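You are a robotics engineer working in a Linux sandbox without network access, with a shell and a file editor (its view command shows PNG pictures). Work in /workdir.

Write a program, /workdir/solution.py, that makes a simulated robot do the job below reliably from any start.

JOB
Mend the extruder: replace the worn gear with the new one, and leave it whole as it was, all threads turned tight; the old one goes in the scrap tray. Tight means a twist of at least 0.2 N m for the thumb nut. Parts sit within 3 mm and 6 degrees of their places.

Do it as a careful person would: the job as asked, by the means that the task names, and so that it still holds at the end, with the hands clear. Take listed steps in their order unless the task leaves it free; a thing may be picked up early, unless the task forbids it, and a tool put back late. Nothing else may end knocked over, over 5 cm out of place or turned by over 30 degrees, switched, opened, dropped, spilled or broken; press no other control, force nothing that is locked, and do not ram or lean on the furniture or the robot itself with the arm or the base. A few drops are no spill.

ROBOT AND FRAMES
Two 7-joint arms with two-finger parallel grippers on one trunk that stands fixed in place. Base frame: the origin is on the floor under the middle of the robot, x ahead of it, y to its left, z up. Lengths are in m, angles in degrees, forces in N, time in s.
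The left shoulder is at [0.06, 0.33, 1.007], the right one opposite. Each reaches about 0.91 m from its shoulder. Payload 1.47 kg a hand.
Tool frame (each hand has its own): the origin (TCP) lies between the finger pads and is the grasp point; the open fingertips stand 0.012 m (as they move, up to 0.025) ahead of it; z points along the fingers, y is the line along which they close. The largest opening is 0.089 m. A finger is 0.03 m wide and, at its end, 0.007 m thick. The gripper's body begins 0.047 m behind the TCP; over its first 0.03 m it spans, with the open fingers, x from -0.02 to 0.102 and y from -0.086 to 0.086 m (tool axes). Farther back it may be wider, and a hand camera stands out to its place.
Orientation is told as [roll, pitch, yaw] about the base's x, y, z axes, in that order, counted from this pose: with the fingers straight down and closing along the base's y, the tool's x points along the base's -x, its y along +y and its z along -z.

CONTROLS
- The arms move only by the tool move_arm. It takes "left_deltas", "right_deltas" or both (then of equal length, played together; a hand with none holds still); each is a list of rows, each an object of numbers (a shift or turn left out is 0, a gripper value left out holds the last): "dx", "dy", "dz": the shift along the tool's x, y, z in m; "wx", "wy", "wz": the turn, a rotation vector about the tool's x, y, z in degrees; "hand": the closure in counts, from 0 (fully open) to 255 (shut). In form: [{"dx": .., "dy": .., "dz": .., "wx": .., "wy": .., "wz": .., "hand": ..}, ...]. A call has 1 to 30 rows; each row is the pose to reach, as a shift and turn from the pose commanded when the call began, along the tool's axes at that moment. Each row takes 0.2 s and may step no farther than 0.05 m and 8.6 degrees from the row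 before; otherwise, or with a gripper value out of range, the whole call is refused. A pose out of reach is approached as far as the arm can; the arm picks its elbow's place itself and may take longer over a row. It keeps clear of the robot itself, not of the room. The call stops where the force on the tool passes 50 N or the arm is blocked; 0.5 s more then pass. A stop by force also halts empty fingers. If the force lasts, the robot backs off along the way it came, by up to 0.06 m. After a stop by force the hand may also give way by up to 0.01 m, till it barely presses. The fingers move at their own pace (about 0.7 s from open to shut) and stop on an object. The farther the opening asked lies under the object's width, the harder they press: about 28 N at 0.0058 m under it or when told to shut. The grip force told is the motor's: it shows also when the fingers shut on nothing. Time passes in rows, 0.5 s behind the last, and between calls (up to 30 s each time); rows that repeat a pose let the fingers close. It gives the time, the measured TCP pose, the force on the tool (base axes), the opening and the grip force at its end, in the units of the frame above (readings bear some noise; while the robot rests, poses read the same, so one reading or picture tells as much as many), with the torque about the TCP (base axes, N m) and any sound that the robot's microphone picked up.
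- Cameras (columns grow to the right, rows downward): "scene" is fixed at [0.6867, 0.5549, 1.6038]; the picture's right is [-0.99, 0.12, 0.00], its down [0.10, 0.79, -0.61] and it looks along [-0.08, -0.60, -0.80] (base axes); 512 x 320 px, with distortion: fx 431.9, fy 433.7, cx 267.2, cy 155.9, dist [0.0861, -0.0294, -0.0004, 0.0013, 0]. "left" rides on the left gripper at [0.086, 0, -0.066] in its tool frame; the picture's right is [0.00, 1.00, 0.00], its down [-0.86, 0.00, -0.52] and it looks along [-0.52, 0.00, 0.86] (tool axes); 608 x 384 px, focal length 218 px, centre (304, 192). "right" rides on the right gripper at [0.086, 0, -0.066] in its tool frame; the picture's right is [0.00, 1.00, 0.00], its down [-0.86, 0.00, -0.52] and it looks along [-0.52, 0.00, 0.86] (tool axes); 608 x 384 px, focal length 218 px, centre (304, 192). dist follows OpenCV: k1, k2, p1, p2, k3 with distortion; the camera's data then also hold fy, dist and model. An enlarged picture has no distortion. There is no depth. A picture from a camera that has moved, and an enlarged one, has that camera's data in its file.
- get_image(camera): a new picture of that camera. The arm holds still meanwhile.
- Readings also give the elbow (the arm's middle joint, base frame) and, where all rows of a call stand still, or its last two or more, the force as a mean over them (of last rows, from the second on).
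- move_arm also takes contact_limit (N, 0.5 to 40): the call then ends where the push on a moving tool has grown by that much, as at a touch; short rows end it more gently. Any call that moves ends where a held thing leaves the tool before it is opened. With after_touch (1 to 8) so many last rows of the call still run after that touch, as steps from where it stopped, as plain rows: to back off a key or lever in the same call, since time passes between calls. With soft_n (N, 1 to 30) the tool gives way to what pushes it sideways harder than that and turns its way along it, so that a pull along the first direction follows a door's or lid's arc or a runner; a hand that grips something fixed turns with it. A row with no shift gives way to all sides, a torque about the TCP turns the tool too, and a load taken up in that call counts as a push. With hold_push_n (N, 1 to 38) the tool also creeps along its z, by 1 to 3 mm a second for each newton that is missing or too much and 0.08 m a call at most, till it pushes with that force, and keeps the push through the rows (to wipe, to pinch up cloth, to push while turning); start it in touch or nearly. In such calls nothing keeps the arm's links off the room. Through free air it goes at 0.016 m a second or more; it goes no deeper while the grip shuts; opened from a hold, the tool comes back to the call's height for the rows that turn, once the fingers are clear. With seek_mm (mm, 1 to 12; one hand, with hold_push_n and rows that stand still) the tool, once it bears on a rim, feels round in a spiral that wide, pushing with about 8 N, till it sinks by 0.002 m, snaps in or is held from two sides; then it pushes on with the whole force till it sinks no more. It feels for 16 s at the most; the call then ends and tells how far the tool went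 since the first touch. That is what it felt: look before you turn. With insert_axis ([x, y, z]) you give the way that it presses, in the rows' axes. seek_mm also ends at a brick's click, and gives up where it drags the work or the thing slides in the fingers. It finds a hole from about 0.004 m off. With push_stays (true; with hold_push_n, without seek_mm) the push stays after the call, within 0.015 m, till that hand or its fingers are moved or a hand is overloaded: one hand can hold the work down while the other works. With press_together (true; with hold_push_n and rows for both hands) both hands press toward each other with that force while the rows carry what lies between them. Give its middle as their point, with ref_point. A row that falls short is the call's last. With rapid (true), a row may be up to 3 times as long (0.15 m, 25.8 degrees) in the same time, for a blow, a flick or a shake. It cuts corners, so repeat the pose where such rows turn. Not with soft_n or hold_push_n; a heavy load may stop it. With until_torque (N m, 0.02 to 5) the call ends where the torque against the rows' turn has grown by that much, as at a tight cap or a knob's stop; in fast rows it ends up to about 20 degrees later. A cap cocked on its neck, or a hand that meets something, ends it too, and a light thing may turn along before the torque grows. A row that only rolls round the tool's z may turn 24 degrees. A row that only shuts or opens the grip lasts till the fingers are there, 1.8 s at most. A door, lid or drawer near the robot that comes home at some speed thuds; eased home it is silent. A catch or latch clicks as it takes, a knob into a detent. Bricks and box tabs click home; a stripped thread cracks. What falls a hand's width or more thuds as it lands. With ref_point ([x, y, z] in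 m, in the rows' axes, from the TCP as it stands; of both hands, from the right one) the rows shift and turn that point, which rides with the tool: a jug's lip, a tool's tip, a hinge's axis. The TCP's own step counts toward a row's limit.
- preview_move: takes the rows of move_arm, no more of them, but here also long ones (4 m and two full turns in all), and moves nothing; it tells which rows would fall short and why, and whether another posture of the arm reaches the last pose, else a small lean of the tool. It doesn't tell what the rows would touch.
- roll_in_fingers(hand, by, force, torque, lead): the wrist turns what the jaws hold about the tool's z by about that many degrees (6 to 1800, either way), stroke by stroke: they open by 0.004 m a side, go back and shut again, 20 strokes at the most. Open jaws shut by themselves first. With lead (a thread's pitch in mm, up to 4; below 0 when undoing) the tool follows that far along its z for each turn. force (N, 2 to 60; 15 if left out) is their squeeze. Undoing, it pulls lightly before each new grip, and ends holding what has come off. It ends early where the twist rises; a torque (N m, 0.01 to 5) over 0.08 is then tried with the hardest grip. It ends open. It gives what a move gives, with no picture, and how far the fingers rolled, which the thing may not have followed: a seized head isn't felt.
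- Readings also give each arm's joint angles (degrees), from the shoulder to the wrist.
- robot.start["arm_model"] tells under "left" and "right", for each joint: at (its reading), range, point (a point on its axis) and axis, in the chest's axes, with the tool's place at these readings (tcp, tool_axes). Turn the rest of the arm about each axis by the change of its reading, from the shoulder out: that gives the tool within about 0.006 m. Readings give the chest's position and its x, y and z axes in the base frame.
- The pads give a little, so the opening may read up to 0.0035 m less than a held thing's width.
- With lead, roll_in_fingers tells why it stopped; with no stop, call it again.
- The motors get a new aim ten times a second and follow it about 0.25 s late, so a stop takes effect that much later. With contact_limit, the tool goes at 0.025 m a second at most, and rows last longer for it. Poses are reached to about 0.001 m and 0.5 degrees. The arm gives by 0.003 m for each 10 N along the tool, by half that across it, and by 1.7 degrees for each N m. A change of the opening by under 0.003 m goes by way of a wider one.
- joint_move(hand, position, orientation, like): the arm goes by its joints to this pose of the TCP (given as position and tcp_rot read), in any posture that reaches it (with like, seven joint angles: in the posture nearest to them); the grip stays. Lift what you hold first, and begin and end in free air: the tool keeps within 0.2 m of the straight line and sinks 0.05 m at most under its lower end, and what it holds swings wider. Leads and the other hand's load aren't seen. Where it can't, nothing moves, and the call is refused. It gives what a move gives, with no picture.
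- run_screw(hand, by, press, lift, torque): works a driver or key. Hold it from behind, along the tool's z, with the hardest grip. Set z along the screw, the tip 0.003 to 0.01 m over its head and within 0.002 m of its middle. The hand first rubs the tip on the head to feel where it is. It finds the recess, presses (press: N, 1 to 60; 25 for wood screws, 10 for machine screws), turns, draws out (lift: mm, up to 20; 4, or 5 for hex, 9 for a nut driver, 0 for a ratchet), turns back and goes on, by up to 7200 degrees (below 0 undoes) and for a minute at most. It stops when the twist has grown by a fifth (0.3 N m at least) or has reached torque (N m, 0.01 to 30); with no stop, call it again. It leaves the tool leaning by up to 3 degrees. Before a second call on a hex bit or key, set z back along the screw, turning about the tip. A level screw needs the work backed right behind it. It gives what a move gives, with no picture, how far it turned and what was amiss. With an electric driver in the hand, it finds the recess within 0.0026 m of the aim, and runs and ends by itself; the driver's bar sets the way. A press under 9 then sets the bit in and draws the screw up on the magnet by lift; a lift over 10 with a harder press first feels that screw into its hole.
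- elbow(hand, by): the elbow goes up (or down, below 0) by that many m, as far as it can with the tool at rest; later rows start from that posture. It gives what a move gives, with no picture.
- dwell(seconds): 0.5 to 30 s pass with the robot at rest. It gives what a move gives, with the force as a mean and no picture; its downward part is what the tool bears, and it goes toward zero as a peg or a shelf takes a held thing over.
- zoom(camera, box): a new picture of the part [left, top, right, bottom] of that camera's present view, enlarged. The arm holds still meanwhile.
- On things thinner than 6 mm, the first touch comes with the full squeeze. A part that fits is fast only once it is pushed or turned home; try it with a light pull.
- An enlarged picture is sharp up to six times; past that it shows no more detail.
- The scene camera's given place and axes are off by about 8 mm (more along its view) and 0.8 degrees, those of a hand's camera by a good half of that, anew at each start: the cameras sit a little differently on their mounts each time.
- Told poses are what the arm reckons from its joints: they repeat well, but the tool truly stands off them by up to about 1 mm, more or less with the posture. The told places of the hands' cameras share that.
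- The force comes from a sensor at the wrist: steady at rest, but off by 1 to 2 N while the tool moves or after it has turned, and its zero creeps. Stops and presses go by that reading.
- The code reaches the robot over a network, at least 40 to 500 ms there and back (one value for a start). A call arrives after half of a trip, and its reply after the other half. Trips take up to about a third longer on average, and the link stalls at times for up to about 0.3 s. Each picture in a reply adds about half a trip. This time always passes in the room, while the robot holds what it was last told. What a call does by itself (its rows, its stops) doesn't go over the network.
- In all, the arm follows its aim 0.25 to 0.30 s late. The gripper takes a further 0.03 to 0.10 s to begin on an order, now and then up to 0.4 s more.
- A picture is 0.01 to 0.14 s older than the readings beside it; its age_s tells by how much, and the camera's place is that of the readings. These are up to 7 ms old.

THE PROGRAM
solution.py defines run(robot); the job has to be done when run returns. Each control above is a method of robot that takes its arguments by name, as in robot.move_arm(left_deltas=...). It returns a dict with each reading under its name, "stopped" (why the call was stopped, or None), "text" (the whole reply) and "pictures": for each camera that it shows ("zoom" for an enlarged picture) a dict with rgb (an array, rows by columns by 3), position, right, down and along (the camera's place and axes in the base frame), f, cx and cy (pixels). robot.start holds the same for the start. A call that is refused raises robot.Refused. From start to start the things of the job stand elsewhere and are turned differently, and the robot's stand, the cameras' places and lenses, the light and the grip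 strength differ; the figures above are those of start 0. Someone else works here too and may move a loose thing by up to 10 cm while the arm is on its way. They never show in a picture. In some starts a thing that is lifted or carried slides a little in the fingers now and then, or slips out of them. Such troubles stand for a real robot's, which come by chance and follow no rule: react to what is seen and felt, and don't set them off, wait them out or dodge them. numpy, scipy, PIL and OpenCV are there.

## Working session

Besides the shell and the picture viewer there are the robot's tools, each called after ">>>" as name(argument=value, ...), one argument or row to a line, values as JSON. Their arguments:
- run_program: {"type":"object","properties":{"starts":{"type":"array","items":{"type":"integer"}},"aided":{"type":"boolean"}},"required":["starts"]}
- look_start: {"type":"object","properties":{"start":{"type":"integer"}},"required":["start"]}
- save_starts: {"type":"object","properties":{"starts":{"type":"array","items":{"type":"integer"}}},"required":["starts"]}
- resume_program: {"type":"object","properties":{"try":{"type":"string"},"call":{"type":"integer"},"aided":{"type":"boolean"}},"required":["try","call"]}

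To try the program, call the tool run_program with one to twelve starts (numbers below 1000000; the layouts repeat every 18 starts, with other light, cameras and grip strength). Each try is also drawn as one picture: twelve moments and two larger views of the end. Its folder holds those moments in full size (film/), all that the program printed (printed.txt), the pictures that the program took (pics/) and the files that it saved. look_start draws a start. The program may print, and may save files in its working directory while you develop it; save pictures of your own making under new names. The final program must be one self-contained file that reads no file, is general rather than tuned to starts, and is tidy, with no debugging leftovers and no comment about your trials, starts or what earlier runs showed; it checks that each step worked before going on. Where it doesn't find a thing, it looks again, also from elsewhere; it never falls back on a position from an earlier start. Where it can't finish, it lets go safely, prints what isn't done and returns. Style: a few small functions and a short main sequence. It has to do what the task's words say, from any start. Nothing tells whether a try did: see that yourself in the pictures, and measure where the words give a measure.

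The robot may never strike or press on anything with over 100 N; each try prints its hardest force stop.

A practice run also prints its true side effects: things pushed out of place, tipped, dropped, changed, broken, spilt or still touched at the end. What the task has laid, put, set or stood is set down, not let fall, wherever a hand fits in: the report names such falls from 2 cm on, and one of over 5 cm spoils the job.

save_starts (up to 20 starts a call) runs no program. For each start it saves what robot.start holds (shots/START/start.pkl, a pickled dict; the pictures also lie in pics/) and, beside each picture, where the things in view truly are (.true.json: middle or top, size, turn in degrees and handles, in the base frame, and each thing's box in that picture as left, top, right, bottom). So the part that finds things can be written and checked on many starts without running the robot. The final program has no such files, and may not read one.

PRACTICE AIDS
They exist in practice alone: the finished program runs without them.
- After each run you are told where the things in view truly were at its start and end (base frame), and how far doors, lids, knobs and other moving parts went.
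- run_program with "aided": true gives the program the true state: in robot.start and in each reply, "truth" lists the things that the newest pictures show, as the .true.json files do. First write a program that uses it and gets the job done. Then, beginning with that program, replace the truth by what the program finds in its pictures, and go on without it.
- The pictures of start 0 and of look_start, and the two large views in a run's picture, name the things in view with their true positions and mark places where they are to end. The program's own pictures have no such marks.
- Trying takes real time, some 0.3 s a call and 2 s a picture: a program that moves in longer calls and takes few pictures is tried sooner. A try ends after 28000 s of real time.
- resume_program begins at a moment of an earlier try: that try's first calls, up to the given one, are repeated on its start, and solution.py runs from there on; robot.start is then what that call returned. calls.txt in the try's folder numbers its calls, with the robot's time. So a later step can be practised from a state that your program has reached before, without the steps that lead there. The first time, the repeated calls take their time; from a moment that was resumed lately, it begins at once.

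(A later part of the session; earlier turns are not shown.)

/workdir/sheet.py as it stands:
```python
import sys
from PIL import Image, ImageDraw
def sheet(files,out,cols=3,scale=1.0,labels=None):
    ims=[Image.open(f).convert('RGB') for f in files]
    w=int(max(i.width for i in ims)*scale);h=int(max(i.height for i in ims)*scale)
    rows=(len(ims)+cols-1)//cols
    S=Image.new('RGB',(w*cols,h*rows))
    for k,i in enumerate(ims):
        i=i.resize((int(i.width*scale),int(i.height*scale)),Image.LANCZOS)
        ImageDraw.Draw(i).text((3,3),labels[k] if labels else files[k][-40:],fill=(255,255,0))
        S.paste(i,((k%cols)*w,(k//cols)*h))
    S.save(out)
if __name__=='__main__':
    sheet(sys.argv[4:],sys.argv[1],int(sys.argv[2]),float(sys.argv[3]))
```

>>> run_program(
  starts=[300,301,302,303,304,305,306,307,308,309,310,311],
  aided=false,
)

```text
start 300: the program ran to its end; ended at 540 s after 314 calls; force stops 0; side effects: none; picture: runs/022_start300/film.png
truly, at the start (base frame, m): new gear middle [0.427, 0.138, 0.754], turned 90.0 degrees; gear cover middle [0.488, 0.02, 0.826], turned -90.0 degrees; thumb nut middle [0.505, 0.044, 0.837], turned -90.0 degrees; worn gear middle [0.488, 0.02, 0.81], turned -90.0 degrees; scrap tray top [0.518, -0.115, 0.744], turned -90.0 degrees; spares tray middle [0.452, 0.156, 0.745], turned -81.0 degrees; scrap tray middle [0.518, -0.115, 0.749], turned -90.0 degrees; extruder middle [0.488, 0.02, 0.788], turned -90.0 degrees; folded blue t-shirt middle [0.412, 0.35, 0.771], turned -89.0 degrees; folded blue t-shirt middle [0.421, 0.355, 0.75], turned -91.0 degrees; extruder leaflet middle [0.743, 0.077, 0.873], turned -103.0 degrees
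truly, at the end (base frame, m): new gear middle [0.488, 0.02, 0.81], turned 70.0 degrees; gear cover middle [0.489, 0.021, 0.826], turned -90.0 degrees; thumb nut middle [0.505, 0.045, 0.837], turned -72.0 degrees; worn gear middle [0.521, -0.113, 0.754], turned -106.0 degrees; scrap tray top [0.518, -0.115, 0.744], turned -90.0 degrees; extruder middle [0.488, 0.021, 0.788], turned -90.0 degrees; spares tray middle [0.452, 0.156, 0.745], turned -81.0 degrees; extruder leaflet middle [0.743, 0.077, 0.873], turned -103.0 degrees; scrap tray middle [0.518, -0.115, 0.749], turned -90.0 degrees; folded blue t-shirt middle [0.412, 0.35, 0.771], turned -89.0 degrees; folded blue t-shirt middle [0.421, 0.355, 0.75], turned -91.0 degrees
Mishap: the thumb nut has slipped out of the fingers.
The extruder is mended.

start 301: the program ran to its end; ended at 533 s after 266 calls; force stops 0; side effects: none; picture: runs/022_start301/film.png
truly, at the start (base frame, m): new gear middle [0.581, 0.156, 0.754], turned 149.0 degrees; gear cover middle [0.536, -0.013, 0.826], turned -135.0 degrees; thumb nut middle [0.565, -0.008, 0.837], turned -135.0 degrees; worn gear middle [0.536, -0.013, 0.81], turned -135.0 degrees; scrap tray top [0.462, -0.129, 0.744], turned -135.0 degrees; scrap tray middle [0.462, -0.129, 0.749], turned -135.0 degrees; extruder middle [0.536, -0.013, 0.788], turned -135.0 degrees; spares tray middle [0.603, 0.13, 0.745], turned -139.0 degrees; folded blue t-shirt middle [0.716, 0.274, 0.771], turned -134.0 degrees; extruder leaflet middle [0.745, -0.154, 0.873], turned -146.0 degrees; folded blue t-shirt middle [0.726, 0.271, 0.75], turned -136.0 degrees
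truly, at the end (base frame, m): new gear middle [0.537, -0.013, 0.81], turned 134.0 degrees; gear cover middle [0.537, -0.013, 0.826], turned -135.0 degrees; thumb nut middle [0.566, -0.007, 0.837], turned -38.0 degrees; worn gear middle [0.464, -0.129, 0.754], turned -149.0 degrees; scrap tray top [0.462, -0.13, 0.744], turned -135.0 degrees; extruder middle [0.537, -0.013, 0.788], turned -135.0 degrees; extruder leaflet middle [0.745, -0.154, 0.873], turned -146.0 degrees; spares tray middle [0.604, 0.13, 0.745], turned -139.0 degrees; scrap tray middle [0.462, -0.13, 0.749], turned -135.0 degrees; folded blue t-shirt middle [0.716, 0.274, 0.771], turned -134.0 degrees; folded blue t-shirt middle [0.726, 0.271, 0.75], turned -136.0 degrees
The extruder is mended.

start 302: the program ran to its end; ended at 448 s after 258 calls; force stops 0; side effects: none; picture: runs/022_start302/film.png
truly, at the start (base frame, m): new gear middle [0.732, -0.023, 0.75], turned -3.0 degrees; gear cover middle [0.536, -0.084, 0.826], turned -135.0 degrees; thumb nut middle [0.565, -0.079, 0.837], turned -135.0 degrees; worn gear middle [0.536, -0.084, 0.81], turned -135.0 degrees; scrap tray top [0.462, -0.2, 0.744], turned -135.0 degrees; scrap tray middle [0.462, -0.2, 0.749], turned -135.0 degrees; extruder middle [0.536, -0.084, 0.788], turned -135.0 degrees; extruder leaflet middle [0.774, -0.17, 0.873], turned -137.0 degrees
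truly, at the end (base frame, m): new gear middle [0.537, -0.083, 0.81], turned -46.0 degrees; gear cover middle [0.537, -0.083, 0.826], turned -134.0 degrees; thumb nut middle [0.566, -0.078, 0.837], turned -147.0 degrees; worn gear middle [0.457, -0.2, 0.754], turned -142.0 degrees; scrap tray top [0.462, -0.2, 0.744], turned -135.0 degrees; extruder middle [0.537, -0.083, 0.788], turned -135.0 degrees; spares tray middle [0.653, -0.009, 0.745], turned -135.0 degrees; extruder leaflet middle [0.774, -0.17, 0.873], turned -137.0 degrees; scrap tray middle [0.462, -0.2, 0.749], turned -135.0 degrees; folded blue t-shirt middle [0.716, 0.203, 0.771], turned -134.0 degrees; folded blue t-shirt middle [0.726, 0.2, 0.75], turned -136.0 degrees
Mishap: the cover did not go down onto its seat.
The extruder is mended.

start 303: the program ran to its end; ended at 552 s after 302 calls; force stops 0; side effects: none; picture: runs/022_start303/film.png
truly, at the start (base frame, m): new gear middle [0.741, -0.014, 0.75], turned 69.0 degrees; gear cover middle [0.642, 0.022, 0.826], turned -135.0 degrees; thumb nut middle [0.671, 0.027, 0.837], turned -135.0 degrees; worn gear middle [0.642, 0.022, 0.81], turned -135.0 degrees; scrap tray top [0.568, -0.094, 0.744], turned -135.0 degrees; extruder middle [0.642, 0.022, 0.788], turned -135.0 degrees; scrap tray middle [0.568, -0.094, 0.749], turned -135.0 degrees; spares tray middle [0.759, 0.097, 0.745], turned -135.0 degrees
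truly, at the end (base frame, m): new gear middle [0.643, 0.023, 0.81], turned 24.0 degrees; gear cover middle [0.643, 0.022, 0.826], turned -135.0 degrees; thumb nut middle [0.672, 0.028, 0.837], turned -34.0 degrees; worn gear middle [0.569, -0.093, 0.754], turned -140.0 degrees; scrap tray top [0.568, -0.094, 0.744], turned -135.0 degrees; extruder middle [0.643, 0.023, 0.788], turned -135.0 degrees; spares tray middle [0.759, 0.097, 0.745], turned -135.0 degrees; extruder leaflet middle [0.86, -0.096, 0.873], turned -139.0 degrees; scrap tray middle [0.568, -0.094, 0.749], turned -135.0 degrees; folded blue t-shirt middle [0.822, 0.309, 0.771], turned -134.0 degrees; folded blue t-shirt middle [0.832, 0.306, 0.75], turned -136.0 degrees
Mishap: the thumb nut has slipped out of the fingers.
Mishap: the new gear has slipped out of the fingers.
The extruder is mended.

start 304: the program ran to its end; ended at 467 s after 269 calls; force stops 0; side effects: none; picture: runs/022_start304/film.png
truly, at the start (base frame, m): new gear middle [0.666, 0.021, 0.754], turned -130.0 degrees; gear cover middle [0.536, -0.013, 0.826], turned -135.0 degrees; thumb nut middle [0.565, -0.008, 0.837], turned -135.0 degrees; worn gear middle [0.536, -0.013, 0.81], turned -135.0 degrees; scrap tray top [0.462, -0.129, 0.744], turned -135.0 degrees; scrap tray middle [0.462, -0.129, 0.749], turned -135.0 degrees; extruder middle [0.536, -0.013, 0.788], turned -135.0 degrees; extruder leaflet middle [0.754, -0.168, 0.873], turned -130.0 degrees; spares tray middle [0.65, 0.061, 0.745], turned -145.0 degrees
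truly, at the end (base frame, m): new gear middle [0.537, -0.013, 0.81], turned -155.0 degrees; gear cover middle [0.537, -0.013, 0.826], turned -135.0 degrees; thumb nut middle [0.566, -0.008, 0.837], turned -32.0 degrees; worn gear middle [0.461, -0.129, 0.754], turned -135.0 degrees; scrap tray top [0.462, -0.13, 0.744], turned -135.0 degrees; extruder middle [0.537, -0.013, 0.788], turned -135.0 degrees; spares tray middle [0.65, 0.06, 0.745], turned -145.0 degrees; extruder leaflet middle [0.754, -0.168, 0.873], turned -130.0 degrees; scrap tray middle [0.462, -0.13, 0.749], turned -135.0 degrees; folded blue t-shirt middle [0.716, 0.274, 0.771], turned -134.0 degrees; folded blue t-shirt middle [0.726, 0.271, 0.75], turned -136.0 degrees
Mishap: the cover is not where it should be.
The extruder is mended.

start 305: the program ran to its end; ended at 554 s after 275 calls; force stops 0; side effects: none; picture: runs/022_start305/film.png
truly, at the start (base frame, m): new gear middle [0.617, 0.16, 0.75], turned -20.0 degrees; gear cover middle [0.571, 0.023, 0.826], turned -135.0 degrees; thumb nut middle [0.6, 0.027, 0.837], turned -135.0 degrees; worn gear middle [0.571, 0.023, 0.81], turned -135.0 degrees; scrap tray top [0.497, -0.094, 0.744], turned -135.0 degrees; scrap tray middle [0.497, -0.094, 0.749], turned -135.0 degrees; extruder middle [0.571, 0.023, 0.788], turned -135.0 degrees; extruder leaflet middle [0.764, -0.145, 0.873], turned -119.0 degrees; spares tray middle [0.688, 0.097, 0.745], turned -135.0 degrees
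truly, at the end (base frame, m): new gear middle [0.572, 0.022, 0.81], turned -46.0 degrees; gear cover middle [0.572, 0.023, 0.826], turned -135.0 degrees; thumb nut middle [0.601, 0.027, 0.837], turned 136.0 degrees; worn gear middle [0.499, -0.093, 0.754], turned -145.0 degrees; scrap tray top [0.497, -0.094, 0.744], turned -135.0 degrees; extruder middle [0.572, 0.023, 0.788], turned -135.0 degrees; spares tray middle [0.688, 0.097, 0.745], turned -135.0 degrees; extruder leaflet middle [0.764, -0.145, 0.873], turned -119.0 degrees; scrap tray middle [0.497, -0.094, 0.749], turned -135.0 degrees; folded blue t-shirt middle [0.752, 0.309, 0.771], turned -134.0 degrees; folded blue t-shirt middle [0.761, 0.306, 0.75], turned -136.0 degrees
Mishap: the new gear has slipped out of the fingers.
The extruder is mended.

start 306: the program ran to its end; ended at 426 s after 255 calls; force stops 0; side effects: none; picture: runs/022_start306/film.png
truly, at the start (base frame, m): new gear middle [0.71, 0.143, 0.75], turned 166.0 degrees; gear cover middle [0.677, 0.058, 0.826], turned -135.0 degrees; thumb nut middle [0.706, 0.063, 0.837], turned -135.0 degrees; worn gear middle [0.677, 0.058, 0.81], turned -135.0 degrees; scrap tray top [0.603, -0.059, 0.744], turned -135.0 degrees; scrap tray middle [0.603, -0.059, 0.749], turned -135.0 degrees
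truly, at the end (base frame, m): new gear middle [0.678, 0.058, 0.81], turned -28.0 degrees; gear cover middle [0.678, 0.058, 0.826], turned -134.0 degrees; thumb nut middle [0.707, 0.063, 0.837], turned 166.0 degrees; worn gear middle [0.603, -0.06, 0.754], turned -136.0 degrees; scrap tray top [0.603, -0.059, 0.744], turned -135.0 degrees; extruder middle [0.678, 0.058, 0.788], turned -135.0 degrees; spares tray middle [0.753, 0.179, 0.745], turned -135.0 degrees; scrap tray middle [0.603, -0.059, 0.749], turned -135.0 degrees; extruder leaflet middle [0.909, -0.097, 0.873], turned -137.0 degrees; folded blue t-shirt middle [0.858, 0.345, 0.771], turned -134.0 degrees; folded blue t-shirt middle [0.867, 0.342, 0.75], turned -136.0 degrees
The extruder is mended.

start 307: the program ran to its end; ended at 587 s after 321 calls; force stops 0; side effects: none; picture: runs/022_start307/film.png
truly, at the start (base frame, m): new gear middle [0.721, 0.015, 0.75], turned 121.0 degrees; gear cover middle [0.571, 0.023, 0.826], turned -135.0 degrees; thumb nut middle [0.6, 0.027, 0.837], turned -135.0 degrees; worn gear middle [0.571, 0.023, 0.81], turned -135.0 degrees; scrap tray top [0.497, -0.094, 0.744], turned -135.0 degrees; scrap tray middle [0.497, -0.094, 0.749], turned -135.0 degrees; extruder leaflet middle [0.813, -0.103, 0.873], turned -141.0 degrees; extruder middle [0.571, 0.023, 0.788], turned -135.0 degrees
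truly, at the end (base frame, m): new gear middle [0.572, 0.023, 0.81], turned -75.0 degrees; gear cover middle [0.572, 0.022, 0.826], turned -135.0 degrees; thumb nut middle [0.601, 0.028, 0.837], turned 166.0 degrees; worn gear middle [0.5, -0.094, 0.754], turned -152.0 degrees; scrap tray top [0.497, -0.094, 0.744], turned -135.0 degrees; extruder middle [0.572, 0.023, 0.788], turned -135.0 degrees; spares tray middle [0.688, 0.097, 0.745], turned -135.0 degrees; scrap tray middle [0.497, -0.094, 0.749], turned -135.0 degrees; extruder leaflet middle [0.813, -0.103, 0.873], turned -141.0 degrees; folded blue t-shirt middle [0.752, 0.309, 0.771], turned -134.0 degrees
Mishap: the worn gear has slipped out of the fingers.
Mishap: the cover has slipped out of the fingers.
Mishap: the fingers did not close on the cover.
The extruder is mended.

start 308: the program ran to its end; ended at 466 s after 256 calls; force stops 0; side effects: none; picture: runs/022_start308/film.png
truly, at the start (base frame, m): new gear middle [0.709, -0.049, 0.75], turned -84.0 degrees; gear cover middle [0.607, 0.058, 0.826], turned -135.0 degrees; thumb nut middle [0.636, 0.063, 0.837], turned -135.0 degrees; worn gear middle [0.607, 0.058, 0.81], turned -135.0 degrees; scrap tray top [0.532, -0.059, 0.744], turned -135.0 degrees; scrap tray middle [0.532, -0.059, 0.749], turned -135.0 degrees; extruder middle [0.607, 0.058, 0.788], turned -135.0 degrees; extruder leaflet middle [0.82, -0.147, 0.873], turned -136.0 degrees
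truly, at the end (base frame, m): new gear middle [0.607, 0.058, 0.81], turned 121.0 degrees; gear cover middle [0.608, 0.058, 0.826], turned -135.0 degrees; thumb nut middle [0.636, 0.063, 0.837], turned 154.0 degrees; worn gear middle [0.533, -0.058, 0.754], turned -140.0 degrees; scrap tray top [0.532, -0.059, 0.744], turned -135.0 degrees; extruder middle [0.607, 0.058, 0.788], turned -135.0 degrees; spares tray middle [0.723, 0.132, 0.745], turned -135.0 degrees; scrap tray middle [0.532, -0.059, 0.749], turned -135.0 degrees; extruder leaflet middle [0.82, -0.147, 0.873], turned -136.0 degrees; folded blue t-shirt middle [0.787, 0.345, 0.771], turned -134.0 degrees; folded blue t-shirt middle [0.796, 0.342, 0.75], turned -136.0 degrees
The extruder is mended.

start 309: the program ran to its end; ended at 479 s after 252 calls; force stops 0; side effects: none; picture: runs/022_start309/film.png
truly, at the start (base frame, m): new gear middle [0.762, 0.076, 0.754], turned 39.0 degrees; gear cover middle [0.642, 0.022, 0.826], turned -135.0 degrees; thumb nut middle [0.671, 0.027, 0.837], turned -135.0 degrees; worn gear middle [0.642, 0.022, 0.81], turned -135.0 degrees; scrap tray top [0.568, -0.094, 0.744], turned -135.0 degrees; scrap tray middle [0.568, -0.094, 0.749], turned -135.0 degrees; extruder middle [0.642, 0.022, 0.788], turned -135.0 degrees
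truly, at the end (base frame, m): new gear middle [0.643, 0.023, 0.81], turned -126.0 degrees; gear cover middle [0.643, 0.023, 0.826], turned -135.0 degrees; thumb nut middle [0.671, 0.028, 0.837], turned 145.0 degrees; worn gear middle [0.567, -0.095, 0.754], turned -142.0 degrees; scrap tray top [0.568, -0.094, 0.744], turned -135.0 degrees; extruder middle [0.642, 0.023, 0.788], turned -135.0 degrees; spares tray middle [0.74, 0.117, 0.745], turned -115.0 degrees; extruder leaflet middle [0.809, -0.141, 0.873], turned -139.0 degrees; scrap tray middle [0.568, -0.094, 0.749], turned -135.0 degrees; folded blue t-shirt middle [0.822, 0.309, 0.771], turned -134.0 degrees; folded blue t-shirt middle [0.832, 0.306, 0.75], turned -136.0 degrees
The extruder is mended.

start 310: the program ran to its end; ended at 488 s after 254 calls; force stops 0; side effects: none; picture: runs/022_start310/film.png
truly, at the start (base frame, m): new gear middle [0.587, 0.177, 0.75], turned -71.0 degrees; gear cover middle [0.607, 0.058, 0.826], turned -135.0 degrees; thumb nut middle [0.636, 0.063, 0.837], turned -135.0 degrees; worn gear middle [0.607, 0.058, 0.81], turned -135.0 degrees; scrap tray top [0.532, -0.059, 0.744], turned -135.0 degrees; scrap tray middle [0.532, -0.059, 0.749], turned -135.0 degrees; extruder middle [0.607, 0.058, 0.788], turned -135.0 degrees; spares tray middle [0.723, 0.132, 0.745], turned -135.0 degrees; folded blue t-shirt middle [0.787, 0.345, 0.771], turned -134.0 degrees
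truly, at the end (base frame, m): new gear middle [0.607, 0.058, 0.81], turned -85.0 degrees; gear cover middle [0.608, 0.057, 0.826], turned -135.0 degrees; thumb nut middle [0.636, 0.063, 0.837], turned -15.0 degrees; worn gear middle [0.534, -0.06, 0.754], turned -144.0 degrees; scrap tray top [0.532, -0.059, 0.744], turned -135.0 degrees; extruder middle [0.607, 0.058, 0.788], turned -135.0 degrees; extruder leaflet middle [0.795, -0.082, 0.873], turned -128.0 degrees; spares tray middle [0.723, 0.132, 0.745], turned -135.0 degrees; scrap tray middle [0.532, -0.059, 0.749], turned -135.0 degrees; folded blue t-shirt middle [0.787, 0.345, 0.771], turned -134.0 degrees; folded blue t-shirt middle [0.796, 0.342, 0.75], turned -136.0 degrees
The extruder is mended.

start 311: the program ran to its end; ended at 604 s after 324 calls; force stops 0; side effects: none; picture: runs/022_start311/film.png
truly, at the start (base frame, m): new gear middle [0.671, 0.066, 0.754], turned 93.0 degrees; gear cover middle [0.642, -0.048, 0.826], turned -135.0 degrees; thumb nut middle [0.671, -0.043, 0.837], turned -135.0 degrees; worn gear middle [0.642, -0.048, 0.81], turned -135.0 degrees; scrap tray top [0.568, -0.165, 0.744], turned -135.0 degrees; scrap tray middle [0.568, -0.165, 0.749], turned -135.0 degrees; extruder middle [0.642, -0.048, 0.788], turned -135.0 degrees; extruder leaflet middle [0.864, -0.164, 0.873], turned -129.0 degrees; spares tray middle [0.701, 0.074, 0.745], turned -116.0 degrees
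truly, at the end (base frame, m): new gear middle [0.643, -0.048, 0.81], turned -117.0 degrees; gear cover middle [0.643, -0.048, 0.826], turned -135.0 degrees; thumb nut middle [0.671, -0.043, 0.837], turned -177.0 degrees; worn gear middle [0.566, -0.165, 0.754], turned -142.0 degrees; scrap tray top [0.568, -0.165, 0.744], turned -135.0 degrees; extruder middle [0.642, -0.048, 0.788], turned -135.0 degrees; spares tray middle [0.701, 0.074, 0.745], turned -116.0 degrees; extruder leaflet middle [0.864, -0.164, 0.873], turned -129.0 degrees; scrap tray middle [0.568, -0.165, 0.749], turned -135.0 degrees; folded blue t-shirt middle [0.822, 0.239, 0.771], turned -134.0 degrees; folded blue t-shirt middle [0.832, 0.236, 0.75], turned -136.0 degrees
Mishap: the thumb nut has slipped out of the fingers.
Mishap: the fingers did not close on the thumb nut.
Mishap: the thumb nut is not where it should be.
The extruder is mended.
```

```bash
cd /workdir; cmp solution.py runs/022_start300/solution.py && echo same-file; python3 - <<'E'
import glob
from sheet import sheet
fs=[sorted(glob.glob(f'runs/022_start{s}/pics/*_zoom.png'))[-2] for s in range(300,312)]
sheet(fs,'/tmp/a.png',3,0.72,[str(s) for s in range(300,312)])
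E
cat runs/022_start3*/printed.txt | sort | uniq -c
```

```text
same-file
      1 Mishap: the cover did not go down onto its seat.
      1 Mishap: the cover has slipped out of the fingers.
      1 Mishap: the cover is not where it should be.
      1 Mishap: the fingers did not close on the cover.
      1 Mishap: the fingers did not close on the thumb nut.
      2 Mishap: the new gear has slipped out of the fingers.
      3 Mishap: the thumb nut has slipped out of the fingers.
      1 Mishap: the thumb nut is not where it should be.
      1 Mishap: the worn gear has slipped out of the fingers.
     12 The extruder is mended.
```

View /tmp/a.png

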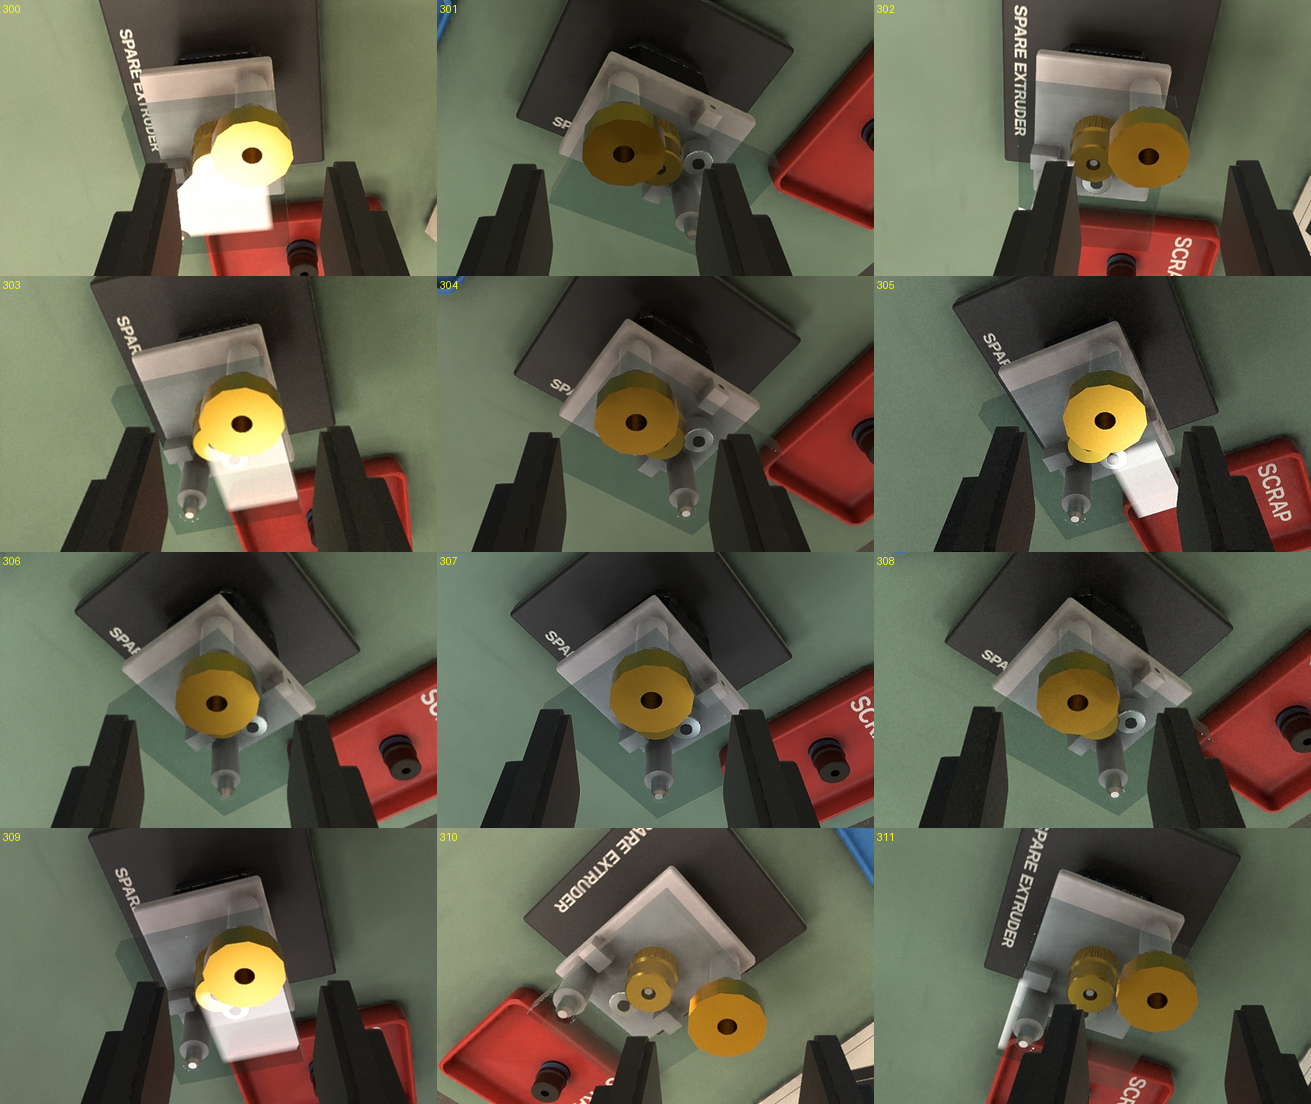

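```bash
cd /workdir; python3 - <<'E'
import glob,json,numpy as np
from sheet import sheet
fs=[]
for s in (303,305,308):
    z=sorted(glob.glob(f'runs/022_start{s}/pics/*_zoom.png'))
    fs+= [z[k] for k in (-27,-25,-23,-21)]
sheet(fs,'/tmp/a.png',4,0.56,[f[14:17]+' '+f[-12:-9] for f in fs])
E
```

```text
(no output)
```

View /tmp/a.png

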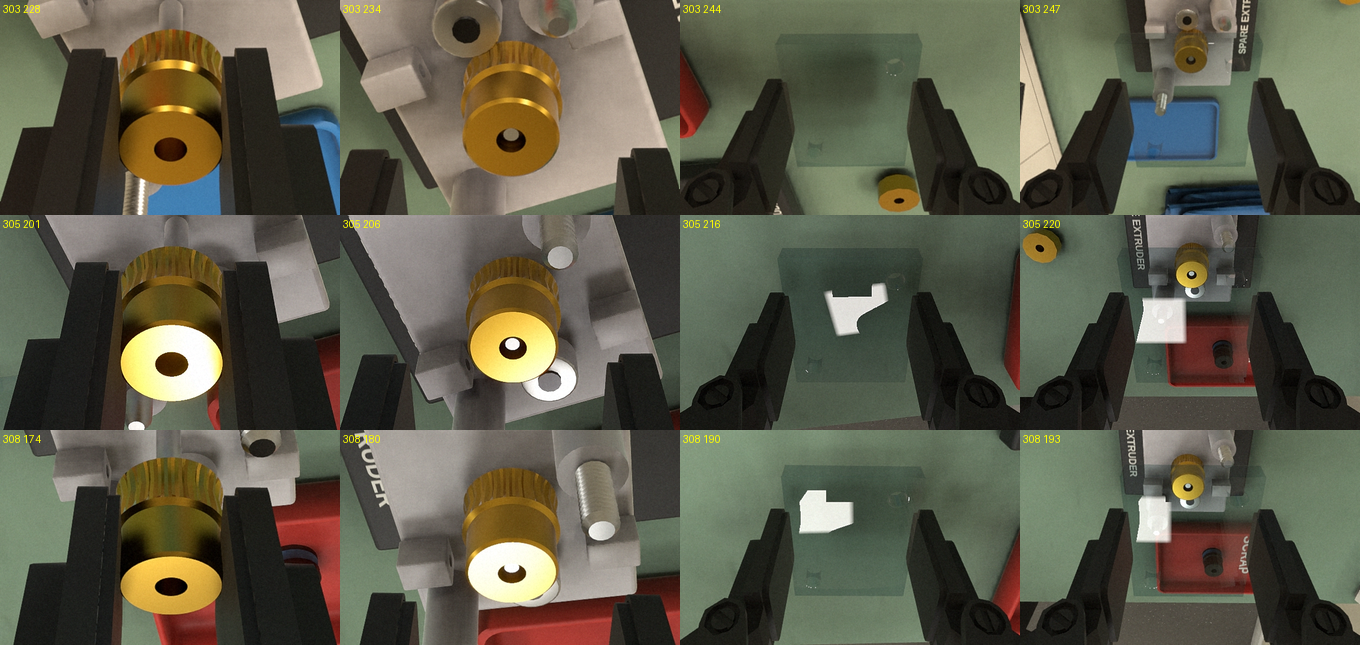

